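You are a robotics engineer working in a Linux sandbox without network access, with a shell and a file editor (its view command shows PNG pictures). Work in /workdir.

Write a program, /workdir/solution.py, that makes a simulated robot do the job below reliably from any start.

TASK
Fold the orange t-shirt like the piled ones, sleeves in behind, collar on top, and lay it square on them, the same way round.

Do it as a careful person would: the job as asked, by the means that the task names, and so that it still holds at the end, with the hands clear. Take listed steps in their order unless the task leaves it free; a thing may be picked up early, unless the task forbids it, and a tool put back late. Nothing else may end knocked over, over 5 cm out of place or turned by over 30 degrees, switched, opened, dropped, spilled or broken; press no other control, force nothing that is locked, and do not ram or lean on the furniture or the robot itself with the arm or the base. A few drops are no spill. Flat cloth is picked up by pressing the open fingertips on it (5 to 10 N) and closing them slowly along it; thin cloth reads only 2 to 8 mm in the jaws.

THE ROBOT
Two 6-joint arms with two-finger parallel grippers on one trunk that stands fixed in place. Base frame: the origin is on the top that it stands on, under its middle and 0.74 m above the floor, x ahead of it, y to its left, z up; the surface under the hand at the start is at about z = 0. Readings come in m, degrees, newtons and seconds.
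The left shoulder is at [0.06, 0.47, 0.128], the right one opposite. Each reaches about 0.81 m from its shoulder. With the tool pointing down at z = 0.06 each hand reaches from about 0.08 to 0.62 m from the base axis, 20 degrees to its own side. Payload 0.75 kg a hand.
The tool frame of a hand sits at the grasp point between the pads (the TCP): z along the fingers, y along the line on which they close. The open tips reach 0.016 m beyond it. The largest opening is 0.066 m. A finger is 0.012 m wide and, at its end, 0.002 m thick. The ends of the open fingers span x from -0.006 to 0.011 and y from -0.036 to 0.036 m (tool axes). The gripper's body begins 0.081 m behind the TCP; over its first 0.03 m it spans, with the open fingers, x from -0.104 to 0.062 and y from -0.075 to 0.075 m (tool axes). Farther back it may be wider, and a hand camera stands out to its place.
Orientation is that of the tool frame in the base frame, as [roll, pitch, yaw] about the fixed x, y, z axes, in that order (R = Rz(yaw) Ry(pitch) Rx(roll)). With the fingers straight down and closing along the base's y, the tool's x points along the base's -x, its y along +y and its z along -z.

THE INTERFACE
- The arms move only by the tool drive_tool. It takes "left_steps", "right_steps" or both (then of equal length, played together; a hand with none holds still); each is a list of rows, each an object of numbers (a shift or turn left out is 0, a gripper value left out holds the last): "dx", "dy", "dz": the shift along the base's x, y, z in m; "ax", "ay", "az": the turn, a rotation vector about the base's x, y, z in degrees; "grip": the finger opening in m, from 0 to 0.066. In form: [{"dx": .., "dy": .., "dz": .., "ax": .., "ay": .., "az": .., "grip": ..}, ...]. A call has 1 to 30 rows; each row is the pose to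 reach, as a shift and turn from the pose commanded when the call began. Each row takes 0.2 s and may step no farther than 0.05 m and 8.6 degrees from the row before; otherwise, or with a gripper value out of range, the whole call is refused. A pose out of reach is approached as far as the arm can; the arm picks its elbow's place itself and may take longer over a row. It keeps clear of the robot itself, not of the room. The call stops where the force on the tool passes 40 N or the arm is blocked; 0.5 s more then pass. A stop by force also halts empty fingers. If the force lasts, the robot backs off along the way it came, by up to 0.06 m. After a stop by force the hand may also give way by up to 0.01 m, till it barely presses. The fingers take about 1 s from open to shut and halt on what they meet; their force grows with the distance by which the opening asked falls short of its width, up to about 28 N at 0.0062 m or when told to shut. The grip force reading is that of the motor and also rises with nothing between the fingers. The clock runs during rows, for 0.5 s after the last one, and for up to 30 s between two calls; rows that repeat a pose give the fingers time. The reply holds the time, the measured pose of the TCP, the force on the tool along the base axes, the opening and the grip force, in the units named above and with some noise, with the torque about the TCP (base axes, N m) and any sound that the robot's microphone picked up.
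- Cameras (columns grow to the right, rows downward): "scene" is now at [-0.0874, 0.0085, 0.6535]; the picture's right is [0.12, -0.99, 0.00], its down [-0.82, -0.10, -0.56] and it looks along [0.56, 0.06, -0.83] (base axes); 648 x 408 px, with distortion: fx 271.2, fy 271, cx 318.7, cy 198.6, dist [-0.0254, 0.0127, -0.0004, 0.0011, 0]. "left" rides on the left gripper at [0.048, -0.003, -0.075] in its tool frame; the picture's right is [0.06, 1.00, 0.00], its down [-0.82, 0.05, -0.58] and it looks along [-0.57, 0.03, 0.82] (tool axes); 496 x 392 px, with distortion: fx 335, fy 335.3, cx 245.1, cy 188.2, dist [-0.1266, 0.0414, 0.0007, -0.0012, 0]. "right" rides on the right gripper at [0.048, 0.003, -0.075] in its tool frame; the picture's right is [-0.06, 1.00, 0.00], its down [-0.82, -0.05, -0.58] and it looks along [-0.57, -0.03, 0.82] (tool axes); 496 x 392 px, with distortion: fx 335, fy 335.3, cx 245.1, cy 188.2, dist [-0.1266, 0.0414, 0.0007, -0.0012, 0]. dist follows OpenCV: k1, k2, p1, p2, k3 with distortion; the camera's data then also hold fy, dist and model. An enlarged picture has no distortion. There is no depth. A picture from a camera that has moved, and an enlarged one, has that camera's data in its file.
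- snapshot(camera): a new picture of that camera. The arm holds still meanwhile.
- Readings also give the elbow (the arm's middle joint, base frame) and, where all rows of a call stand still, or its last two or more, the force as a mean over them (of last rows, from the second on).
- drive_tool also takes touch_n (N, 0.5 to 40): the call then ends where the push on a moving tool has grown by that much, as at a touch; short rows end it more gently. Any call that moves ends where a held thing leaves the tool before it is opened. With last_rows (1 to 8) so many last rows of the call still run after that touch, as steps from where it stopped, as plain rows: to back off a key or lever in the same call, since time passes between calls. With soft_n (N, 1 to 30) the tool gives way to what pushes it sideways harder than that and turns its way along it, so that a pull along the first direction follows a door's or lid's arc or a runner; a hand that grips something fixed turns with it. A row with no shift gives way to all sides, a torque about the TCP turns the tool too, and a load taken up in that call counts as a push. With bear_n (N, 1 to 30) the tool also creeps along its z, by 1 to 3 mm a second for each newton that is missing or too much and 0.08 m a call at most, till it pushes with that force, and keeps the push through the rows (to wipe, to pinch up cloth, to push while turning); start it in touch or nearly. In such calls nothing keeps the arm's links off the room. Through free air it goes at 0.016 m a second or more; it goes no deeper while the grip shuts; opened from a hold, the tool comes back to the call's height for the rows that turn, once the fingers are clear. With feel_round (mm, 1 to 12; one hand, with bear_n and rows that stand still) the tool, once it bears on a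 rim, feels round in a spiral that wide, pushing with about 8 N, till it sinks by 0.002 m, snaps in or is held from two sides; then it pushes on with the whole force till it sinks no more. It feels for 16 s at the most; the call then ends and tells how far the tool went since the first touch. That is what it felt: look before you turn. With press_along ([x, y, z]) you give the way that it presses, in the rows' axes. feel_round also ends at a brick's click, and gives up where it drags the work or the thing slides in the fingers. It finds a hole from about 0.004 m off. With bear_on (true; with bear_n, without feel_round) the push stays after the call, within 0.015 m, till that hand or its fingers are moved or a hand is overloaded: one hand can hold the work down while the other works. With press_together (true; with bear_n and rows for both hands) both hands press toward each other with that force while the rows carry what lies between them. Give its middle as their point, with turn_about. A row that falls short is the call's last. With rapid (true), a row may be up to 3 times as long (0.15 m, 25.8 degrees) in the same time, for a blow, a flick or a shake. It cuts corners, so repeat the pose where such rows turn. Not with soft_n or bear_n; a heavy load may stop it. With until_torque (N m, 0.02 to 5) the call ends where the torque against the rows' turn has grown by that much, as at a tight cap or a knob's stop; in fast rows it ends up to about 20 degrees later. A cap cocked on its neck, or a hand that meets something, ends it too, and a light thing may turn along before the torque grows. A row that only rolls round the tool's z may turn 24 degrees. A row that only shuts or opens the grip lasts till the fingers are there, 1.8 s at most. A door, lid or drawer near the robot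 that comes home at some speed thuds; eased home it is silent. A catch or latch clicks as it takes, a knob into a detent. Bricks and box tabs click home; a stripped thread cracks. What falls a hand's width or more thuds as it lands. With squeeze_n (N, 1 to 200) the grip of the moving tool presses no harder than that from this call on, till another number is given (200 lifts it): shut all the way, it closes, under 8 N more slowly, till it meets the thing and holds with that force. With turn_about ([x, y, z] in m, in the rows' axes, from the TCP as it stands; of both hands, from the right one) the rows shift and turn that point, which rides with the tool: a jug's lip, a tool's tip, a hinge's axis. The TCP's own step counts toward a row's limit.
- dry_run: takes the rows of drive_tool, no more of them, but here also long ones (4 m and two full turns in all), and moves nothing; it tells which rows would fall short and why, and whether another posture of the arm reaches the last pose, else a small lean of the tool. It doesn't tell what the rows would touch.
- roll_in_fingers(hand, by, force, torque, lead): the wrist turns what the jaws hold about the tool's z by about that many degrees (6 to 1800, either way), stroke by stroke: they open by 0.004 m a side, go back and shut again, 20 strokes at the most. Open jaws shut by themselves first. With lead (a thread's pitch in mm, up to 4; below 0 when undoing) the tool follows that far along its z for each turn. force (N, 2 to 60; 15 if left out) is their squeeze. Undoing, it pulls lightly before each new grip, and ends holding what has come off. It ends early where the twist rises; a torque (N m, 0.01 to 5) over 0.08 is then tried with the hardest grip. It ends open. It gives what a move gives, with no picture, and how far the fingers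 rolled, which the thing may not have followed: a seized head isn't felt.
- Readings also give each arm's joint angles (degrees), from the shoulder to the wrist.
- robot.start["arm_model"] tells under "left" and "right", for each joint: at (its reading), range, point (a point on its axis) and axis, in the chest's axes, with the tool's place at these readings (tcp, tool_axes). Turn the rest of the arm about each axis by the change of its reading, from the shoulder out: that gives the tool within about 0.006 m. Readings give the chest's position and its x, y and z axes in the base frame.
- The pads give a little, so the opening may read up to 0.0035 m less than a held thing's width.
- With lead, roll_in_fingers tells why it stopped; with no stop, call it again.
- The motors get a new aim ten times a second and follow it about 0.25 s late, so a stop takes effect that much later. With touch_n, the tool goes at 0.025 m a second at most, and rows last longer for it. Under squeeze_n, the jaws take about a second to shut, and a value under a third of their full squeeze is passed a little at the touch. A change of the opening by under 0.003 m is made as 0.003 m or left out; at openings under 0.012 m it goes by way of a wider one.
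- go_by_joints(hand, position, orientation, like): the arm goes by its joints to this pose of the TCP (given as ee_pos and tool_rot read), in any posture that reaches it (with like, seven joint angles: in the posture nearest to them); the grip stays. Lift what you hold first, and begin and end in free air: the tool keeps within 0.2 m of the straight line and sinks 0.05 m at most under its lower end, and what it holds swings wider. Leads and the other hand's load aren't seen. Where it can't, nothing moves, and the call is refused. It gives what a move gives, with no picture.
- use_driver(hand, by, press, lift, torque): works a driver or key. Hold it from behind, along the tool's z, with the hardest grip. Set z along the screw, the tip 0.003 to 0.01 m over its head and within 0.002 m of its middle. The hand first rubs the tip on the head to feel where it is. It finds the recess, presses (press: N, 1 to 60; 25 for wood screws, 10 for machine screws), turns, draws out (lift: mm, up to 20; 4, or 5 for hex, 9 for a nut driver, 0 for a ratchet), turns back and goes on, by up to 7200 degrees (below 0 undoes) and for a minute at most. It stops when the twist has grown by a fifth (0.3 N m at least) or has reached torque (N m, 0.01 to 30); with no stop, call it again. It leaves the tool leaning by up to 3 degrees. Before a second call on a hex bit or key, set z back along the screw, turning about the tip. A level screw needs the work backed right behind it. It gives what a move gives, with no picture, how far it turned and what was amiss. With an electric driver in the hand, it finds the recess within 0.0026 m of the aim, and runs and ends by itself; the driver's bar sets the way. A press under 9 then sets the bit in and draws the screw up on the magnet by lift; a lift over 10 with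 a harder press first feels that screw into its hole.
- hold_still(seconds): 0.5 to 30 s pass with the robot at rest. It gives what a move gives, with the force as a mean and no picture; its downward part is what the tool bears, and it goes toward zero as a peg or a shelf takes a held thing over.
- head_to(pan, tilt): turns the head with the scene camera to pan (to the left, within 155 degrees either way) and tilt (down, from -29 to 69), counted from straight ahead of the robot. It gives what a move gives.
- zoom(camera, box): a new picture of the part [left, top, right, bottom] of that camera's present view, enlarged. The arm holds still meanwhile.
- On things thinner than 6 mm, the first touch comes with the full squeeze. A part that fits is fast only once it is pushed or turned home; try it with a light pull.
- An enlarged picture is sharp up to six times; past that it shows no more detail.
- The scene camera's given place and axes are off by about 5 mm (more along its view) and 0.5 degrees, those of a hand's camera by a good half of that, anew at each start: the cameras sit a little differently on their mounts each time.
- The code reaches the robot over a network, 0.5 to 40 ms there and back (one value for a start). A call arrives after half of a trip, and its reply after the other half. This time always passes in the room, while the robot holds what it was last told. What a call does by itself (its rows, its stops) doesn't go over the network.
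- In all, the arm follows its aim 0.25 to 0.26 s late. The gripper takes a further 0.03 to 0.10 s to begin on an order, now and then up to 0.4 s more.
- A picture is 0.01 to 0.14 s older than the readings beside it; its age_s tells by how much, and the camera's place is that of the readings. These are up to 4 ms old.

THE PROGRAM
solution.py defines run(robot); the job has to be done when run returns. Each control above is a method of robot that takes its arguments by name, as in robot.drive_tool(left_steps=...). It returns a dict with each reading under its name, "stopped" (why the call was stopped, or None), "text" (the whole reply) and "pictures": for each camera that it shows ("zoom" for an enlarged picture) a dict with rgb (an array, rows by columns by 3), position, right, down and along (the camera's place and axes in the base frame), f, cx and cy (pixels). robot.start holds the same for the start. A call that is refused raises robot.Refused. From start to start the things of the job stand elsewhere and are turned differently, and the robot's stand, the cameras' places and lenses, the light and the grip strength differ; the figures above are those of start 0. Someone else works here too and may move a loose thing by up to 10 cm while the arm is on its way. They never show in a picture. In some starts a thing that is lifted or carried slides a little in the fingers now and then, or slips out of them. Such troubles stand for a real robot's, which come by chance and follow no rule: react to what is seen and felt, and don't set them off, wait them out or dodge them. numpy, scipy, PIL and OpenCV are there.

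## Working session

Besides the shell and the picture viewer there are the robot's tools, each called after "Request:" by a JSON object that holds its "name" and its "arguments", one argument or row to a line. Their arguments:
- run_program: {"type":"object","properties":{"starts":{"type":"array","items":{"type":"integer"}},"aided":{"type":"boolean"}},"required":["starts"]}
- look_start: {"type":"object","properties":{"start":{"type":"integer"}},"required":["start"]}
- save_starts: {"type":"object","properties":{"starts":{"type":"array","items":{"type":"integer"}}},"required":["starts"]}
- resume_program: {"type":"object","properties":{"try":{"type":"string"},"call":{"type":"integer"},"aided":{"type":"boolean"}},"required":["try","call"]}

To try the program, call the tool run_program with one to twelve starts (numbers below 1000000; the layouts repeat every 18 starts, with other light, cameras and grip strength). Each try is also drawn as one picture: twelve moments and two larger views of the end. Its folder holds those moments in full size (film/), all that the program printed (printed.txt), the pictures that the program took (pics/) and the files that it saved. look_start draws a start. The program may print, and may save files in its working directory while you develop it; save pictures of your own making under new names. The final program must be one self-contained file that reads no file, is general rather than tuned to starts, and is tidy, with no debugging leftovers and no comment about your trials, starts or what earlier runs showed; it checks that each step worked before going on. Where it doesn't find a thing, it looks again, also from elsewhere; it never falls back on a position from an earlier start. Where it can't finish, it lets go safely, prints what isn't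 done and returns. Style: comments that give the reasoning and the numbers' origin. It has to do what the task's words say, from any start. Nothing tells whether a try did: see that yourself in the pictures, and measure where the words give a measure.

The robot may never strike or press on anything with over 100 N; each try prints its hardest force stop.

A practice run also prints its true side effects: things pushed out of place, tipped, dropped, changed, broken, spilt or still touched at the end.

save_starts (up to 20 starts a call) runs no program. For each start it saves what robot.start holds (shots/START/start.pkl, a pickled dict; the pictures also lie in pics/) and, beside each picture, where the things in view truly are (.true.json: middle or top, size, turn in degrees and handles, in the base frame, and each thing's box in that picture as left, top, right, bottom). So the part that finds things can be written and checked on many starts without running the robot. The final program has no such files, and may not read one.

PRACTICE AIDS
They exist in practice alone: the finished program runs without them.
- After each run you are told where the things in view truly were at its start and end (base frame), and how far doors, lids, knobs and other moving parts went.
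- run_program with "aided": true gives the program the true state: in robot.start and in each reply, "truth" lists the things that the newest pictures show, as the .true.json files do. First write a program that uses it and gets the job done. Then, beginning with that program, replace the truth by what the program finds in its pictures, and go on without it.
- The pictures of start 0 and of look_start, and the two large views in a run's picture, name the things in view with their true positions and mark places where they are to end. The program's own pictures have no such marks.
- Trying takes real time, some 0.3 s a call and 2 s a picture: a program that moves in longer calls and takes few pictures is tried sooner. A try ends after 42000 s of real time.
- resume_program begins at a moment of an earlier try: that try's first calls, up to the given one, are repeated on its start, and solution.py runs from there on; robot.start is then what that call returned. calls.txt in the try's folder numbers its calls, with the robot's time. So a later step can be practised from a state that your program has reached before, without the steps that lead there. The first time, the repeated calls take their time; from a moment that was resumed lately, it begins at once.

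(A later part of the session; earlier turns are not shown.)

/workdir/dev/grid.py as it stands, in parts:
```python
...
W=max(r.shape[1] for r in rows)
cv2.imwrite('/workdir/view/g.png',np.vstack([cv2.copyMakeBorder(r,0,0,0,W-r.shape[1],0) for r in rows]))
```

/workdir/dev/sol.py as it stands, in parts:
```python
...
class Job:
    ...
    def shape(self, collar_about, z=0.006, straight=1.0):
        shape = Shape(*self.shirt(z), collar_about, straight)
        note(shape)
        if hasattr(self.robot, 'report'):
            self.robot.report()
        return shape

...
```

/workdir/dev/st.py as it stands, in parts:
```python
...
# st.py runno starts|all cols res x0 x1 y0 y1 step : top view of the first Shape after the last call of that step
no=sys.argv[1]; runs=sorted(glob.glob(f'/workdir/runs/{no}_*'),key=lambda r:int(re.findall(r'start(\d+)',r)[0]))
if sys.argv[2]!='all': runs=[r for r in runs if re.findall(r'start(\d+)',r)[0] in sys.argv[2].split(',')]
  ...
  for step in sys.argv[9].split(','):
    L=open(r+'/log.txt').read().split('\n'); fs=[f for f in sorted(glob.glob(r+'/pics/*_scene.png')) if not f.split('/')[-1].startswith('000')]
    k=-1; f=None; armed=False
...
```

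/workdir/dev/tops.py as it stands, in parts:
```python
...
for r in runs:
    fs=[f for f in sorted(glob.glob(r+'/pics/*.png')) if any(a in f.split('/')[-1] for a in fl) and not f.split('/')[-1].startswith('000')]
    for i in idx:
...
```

View /workdir/view/t1.png

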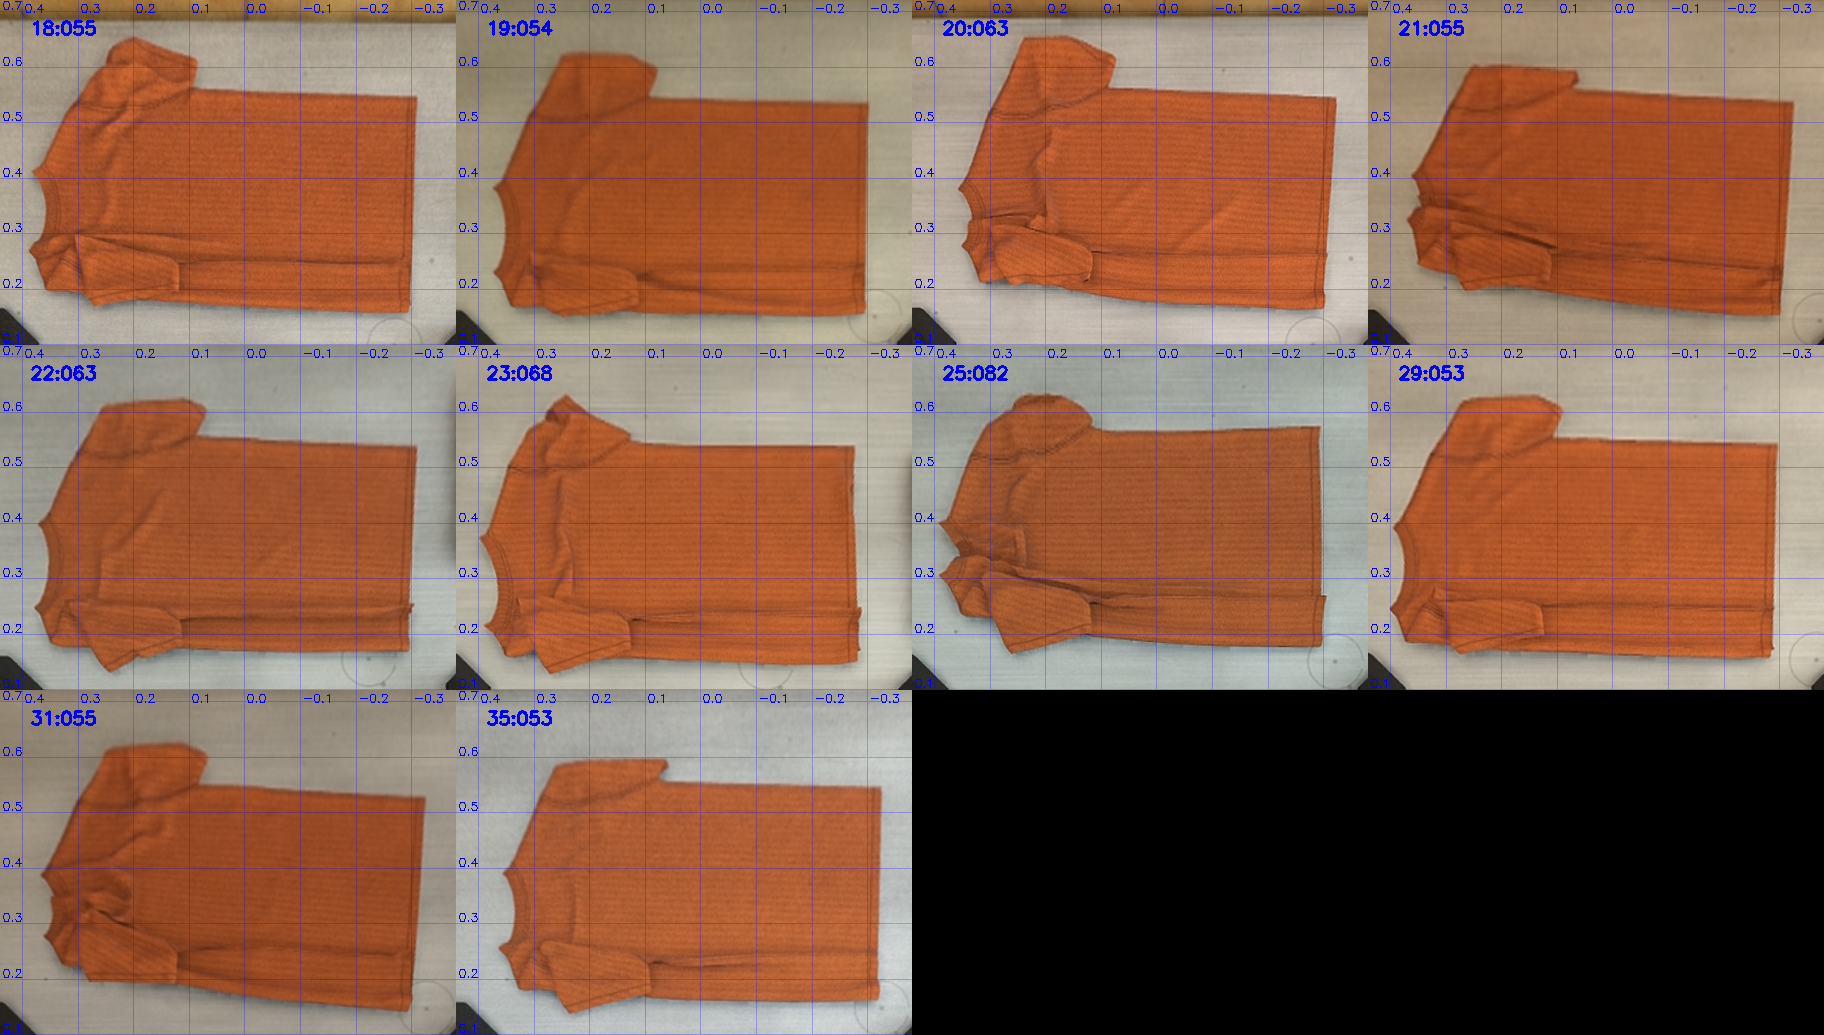

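View /workdir/view/t2.png

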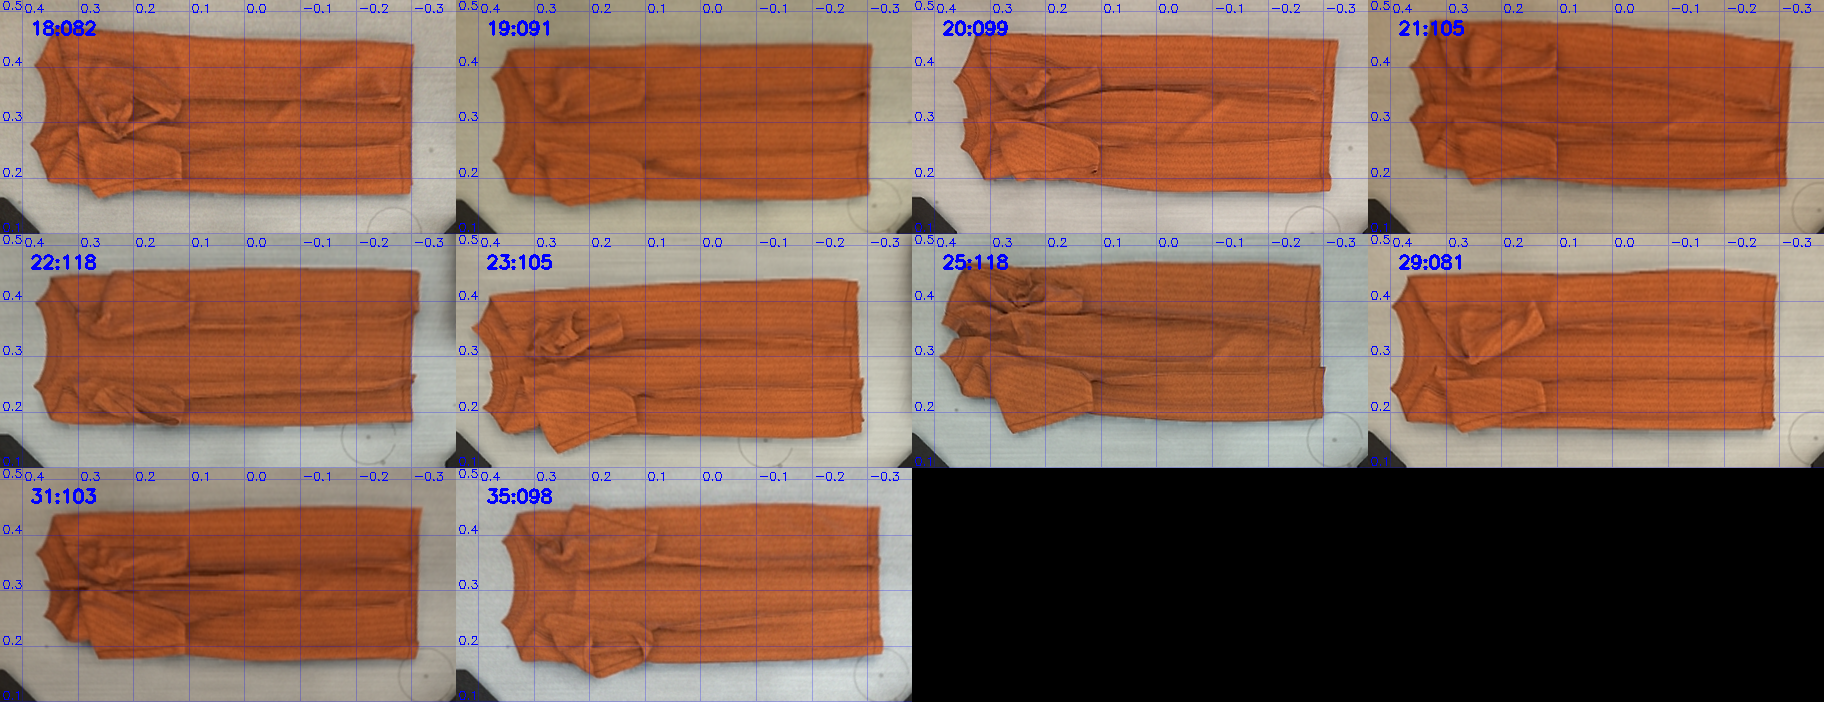

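View /workdir/view/t3.png

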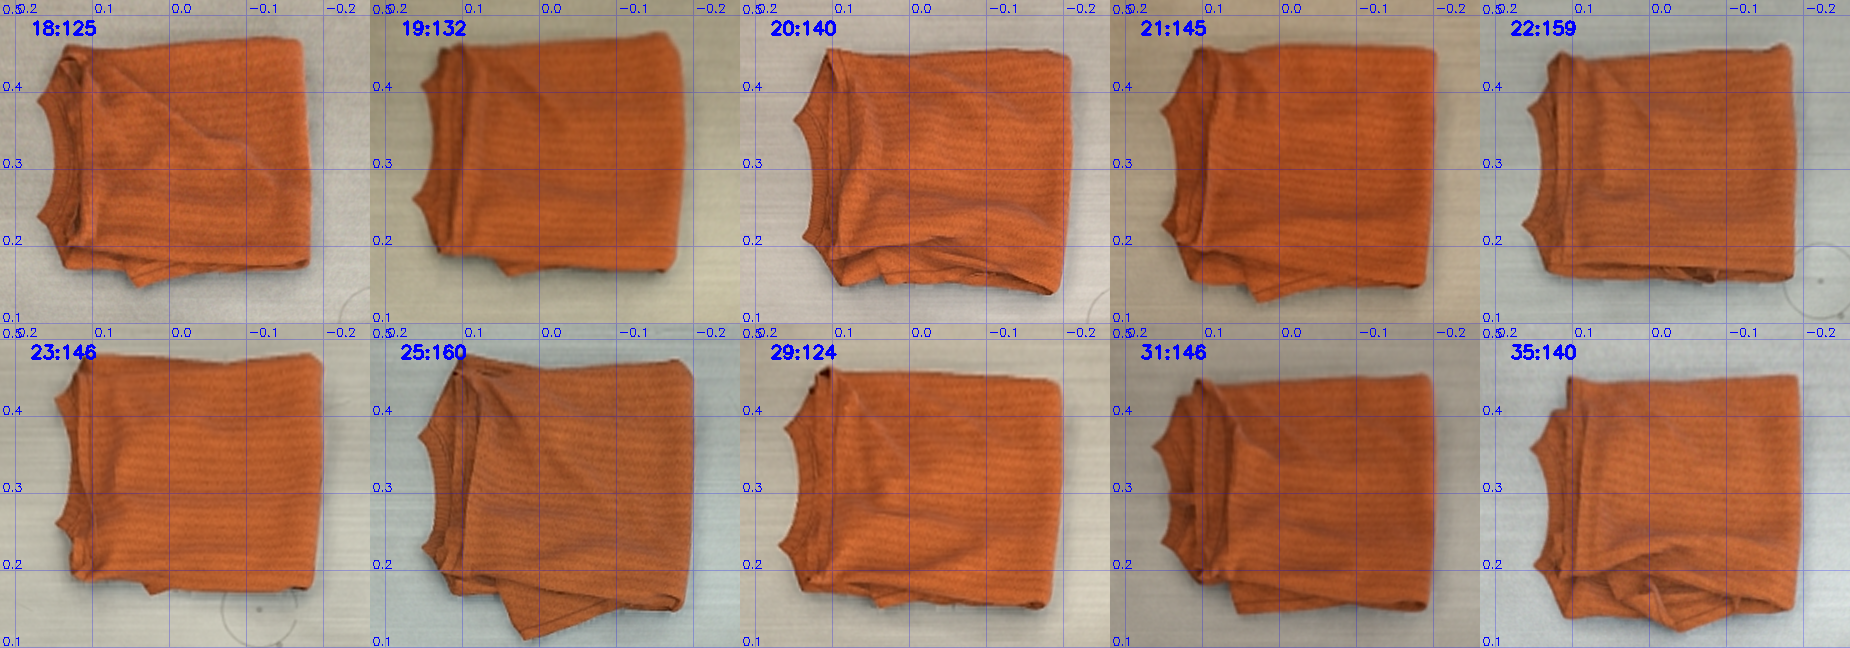

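```bash
cd /workdir && cat > dev/ph.py <<'EOF'
import sys,glob,re,cv2,numpy as np
# ph.py runno starts|all width step cams [box x0,y0,x1,y1]: per start, the pictures taken right after calls of that step
no=sys.argv[1]; runs=sorted(glob.glob(f'/workdir/runs/{no}_*'),key=lambda r:int(re.findall(r'start(\d+)',r)[0]))
if sys.argv[2]!='all': runs=[r for r in runs if re.findall(r'start(\d+)',r)[0] in sys.argv[2].split(',')]
w=int(sys.argv[3]); rows=[]; box=[int(v) for v in sys.argv[6].split(',')] if len(sys.argv)>6 and sys.argv[6]!='-' else None
pick=[int(v) for v in sys.argv[7].split(',')] if len(sys.argv)>7 else None
per=int(sys.argv[8]) if len(sys.argv)>8 else 1
for r in runs:
    fs=[f for f in sorted(glob.glob(r+'/pics/*.png')) if not f.split('/')[-1].startswith('000')]; k=-1; last=''; sel=[]
    for l in open(r+'/log.txt'):
        m=re.match(r'\s*\d+ (\S+)\s+t=',l)
        if m: last=m[1]
        m=re.match(r'\s*\d+   \[(\w+)\]',l)
        if m:
            k+=1
            if re.search(sys.argv[4],last) and m[1] in sys.argv[5]: sel.append(fs[k])
    if pick: sel=[sel[i] for i in pick if -len(sel)<=i<len(sel)]
    ims=[]
    for f in sel:
        im=cv2.imread(f)
        if box and 'scene' in f: im=im[box[1]:box[3],box[0]:box[2]]
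        h=int(w*(0.66 if not box else (box[3]-box[1])/(box[2]-box[0]))); s=min(w/im.shape[1],h/im.shape[0]); im=cv2.resize(im,None,fx=s,fy=s,interpolation=cv2.INTER_AREA if s<1 else cv2.INTER_CUBIC)[:h,:w]
        im=cv2.copyMakeBorder(im,0,h-im.shape[0],0,w-im.shape[1],0); cv2.putText(im,re.findall(r'start(\d+)',r)[0]+':'+f.split('/')[-1][:3],(3,14),0,0.5,(255,0,0),2); ims.append(im)
    if ims: rows.append(np.hstack(ims))
rows=[np.hstack(rows[i:i+per]) for i in range(0,len(rows),per)]
W=max(r.shape[1] for r in rows)
cv2.imwrite('/workdir/view/g.png',np.vstack([cv2.copyMakeBorder(r,0,0,0,W-r.shape[1],0) for r in rows]))
EOF
python dev/ph.py 014 18,20,21,25,29,31,35 420 first_side.carry scene 40,20,500,340; for d in runs/014_*; do echo $d $(grep -m1 "more {" $d/log.txt | cut -c1-150); grep "first_side.carry" $d/log.txt | tail -2 | cut -c1-130; done; grep -B3 -A3 "out of reach" runs/012_start8/log.txt | cut -c1-200 | head -30
```

```text
runs/014_start18 more {'left': 0.03101976190476141, 'right': 0.013124404761904351} [0.01589286 0.39909167]
 41 first_side.carry       t=54.0 (1912s) L [247 276  40] Fz 1.3 w 3.1/33 | R [ 226 -283   40] Fz 0.0 w 2.0/33 
 43 first_side.carry       t=55.0 (1949s) L [276 281  30] Fz 1.5 w 3.1/33 | R [ 232 -288   30] Fz 1.3 w 2.0/33 
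runs/014_start19 more {'left': 0.003874523809523245, 'right': 0.0} [0.01053571 0.38700833]
 40 first_side.carry       t=54.9 (1982s) L [248 278  40] Fz 0.8 w 3.0/33 | R [ 224 -283   38] Fz 0.7 w 1.8/34 
 42 first_side.carry       t=55.8 (2025s) L [252 279  32] Fz 1.5 w 3.0/33 | R [ 224 -284   34] Fz 1.0 w 1.8/33 
runs/014_start20 more {'left': 0.06809136904761814, 'right': 0.02055520833333313} [0.04160714 0.41029167]
 47 first_side.carry       t=65.6 (2620s) L [235 282  41] Fz 1.1 w 3.2/33 | R [ 221 -290   40] Fz 2.0 w 2.2/33 
 49 first_side.carry       t=66.9 (2680s) L [299 285  27] Fz 1.4 w 3.2/33 | R [ 243 -291   30] Fz 0.8 w 2.2/33 
runs/014_start21 more {'left': 0.06588095238095226, 'right': 0.0136023809523802} [0.04642857 0.40803333]
 39 first_side.carry       t=58.3 (1999s) L [248 278  40] Fz 0.8 w 3.2/8 | R [ 224 -285   40] Fz 1.1 w 1.6/33 
 41 first_side.carry       t=59.6 (2061s) L [312 279  29] Fz -0.3 w 3.4/8 | R [ 235 -288   30] Fz 0.6 w 1.6/33 
runs/014_start22 more {'left': 0.006557142857142595, 'right': 0.0} [0.03142857 0.3824 ]
 47 first_side.carry       t=64.7 (2513s) L [236 283  41] Fz 1.2 w 2.9/25 | R [ 226 -290   41] Fz 1.1 w 2.2/25 
 49 first_side.carry       t=65.5 (2542s) L [241 285  32] Fz 1.2 w 2.9/25 | R [ 226 -289   34] Fz 1.3 w 2.2/25 
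runs/014_start23 more {'left': 0.0, 'right': 0.012618681318681046} [-0.01351648 0.39045714]
 52 first_side.carry       t=71.8 (1918s) L [246 278  40] Fz 1.1 w 3.1/31 | R [ 226 -284   42] Fz 0.5 w 2.0/31 
 54 first_side.carry       t=72.7 (1957s) L [250 279  32] Fz 1.6 w 3.1/31 | R [ 235 -289   30] Fz 0.0 w 2.0/31 
runs/014_start25 more {'left': 0.06759583333333274, 'right': 0.03046458333333324} [0.0325 0.41261667]
 63 first_side.carry       t=78.1 (2754s) L [235 284  38] Fz 0.9 w 2.8/33 | R [ 224 -289   40] Fz 1.9 w 1.8/33 
 65 first_side.carry       t=79.3 (2809s) L [300 285  30] Fz 0.2 w 2.8/33 | R [ 250 -292   30] Fz 1.2 w 1.8/33 
runs/014_start29 more {'left': 0.014260952380952152, 'right': 0.012652380952380526} [0.00142857 0.39473333]
 39 first_side.carry       t=53.6 (1860s) L [247 278  39] Fz 1.6 w 3.0/33 | R [ 223 -284   38] Fz 0.5 w 1.9/33 
 41 first_side.carry       t=54.7 (1896s) L [260 281  30] Fz 1.1 w 3.0/33 | R [ 233 -289   30] Fz 0.9 w 1.9/33 
runs/014_start30
 28 first_side.carry       t=37.2 (1271s) L [328 130 201] Fz -0.2 w 4.0/26 
runs/014_start31 more {'left': 0.06754238095238019, 'right': 0.004405952380951983} [0.05607143 0.40618333]
 40 first_side.carry       t=55.4 (1915s) L [248 276  40] Fz 0.9 w 3.2/25 | R [ 222 -284   43] Fz 0.8 w 2.6/26 
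 42 first_side.carry       t=56.7 (1967s) L [313 280  32] Fz 0.9 w 3.4/24 | R [ 227 -288   30] Fz 1.4 w 2.6/25 
runs/014_start33
 34 first_side.carry       t=54.6 (2218s) L [334 120 190] Fz -1.4 w 2.4/5 
runs/014_start35 more {'left': 0.024531845238094707, 'right': 0.0} [0.02303571 0.39375833]
 39 first_side.carry       t=54.3 (1852s) L [234 283  40] Fz 1.0 w 3.0/20 | R [ 223 -290   39] Fz 0.7 w 2.3/20 
 41 first_side.carry       t=55.3 (1890s) L [258 284  31] Fz 0.9 w 3.0/20 | R [ 223 -290   32] Fz 1.7 w 2.3/21 
  File "/workdir/dev/sol_012.py", line 511, in pinch
    rot = arms.touching('left', spot, pointing(yaw))
  File "/workdir/dev/sol_012.py", line 276, in touching
    raise Failed('out of reach')
sol_012.Failed: out of reach

 13   [scene]
```

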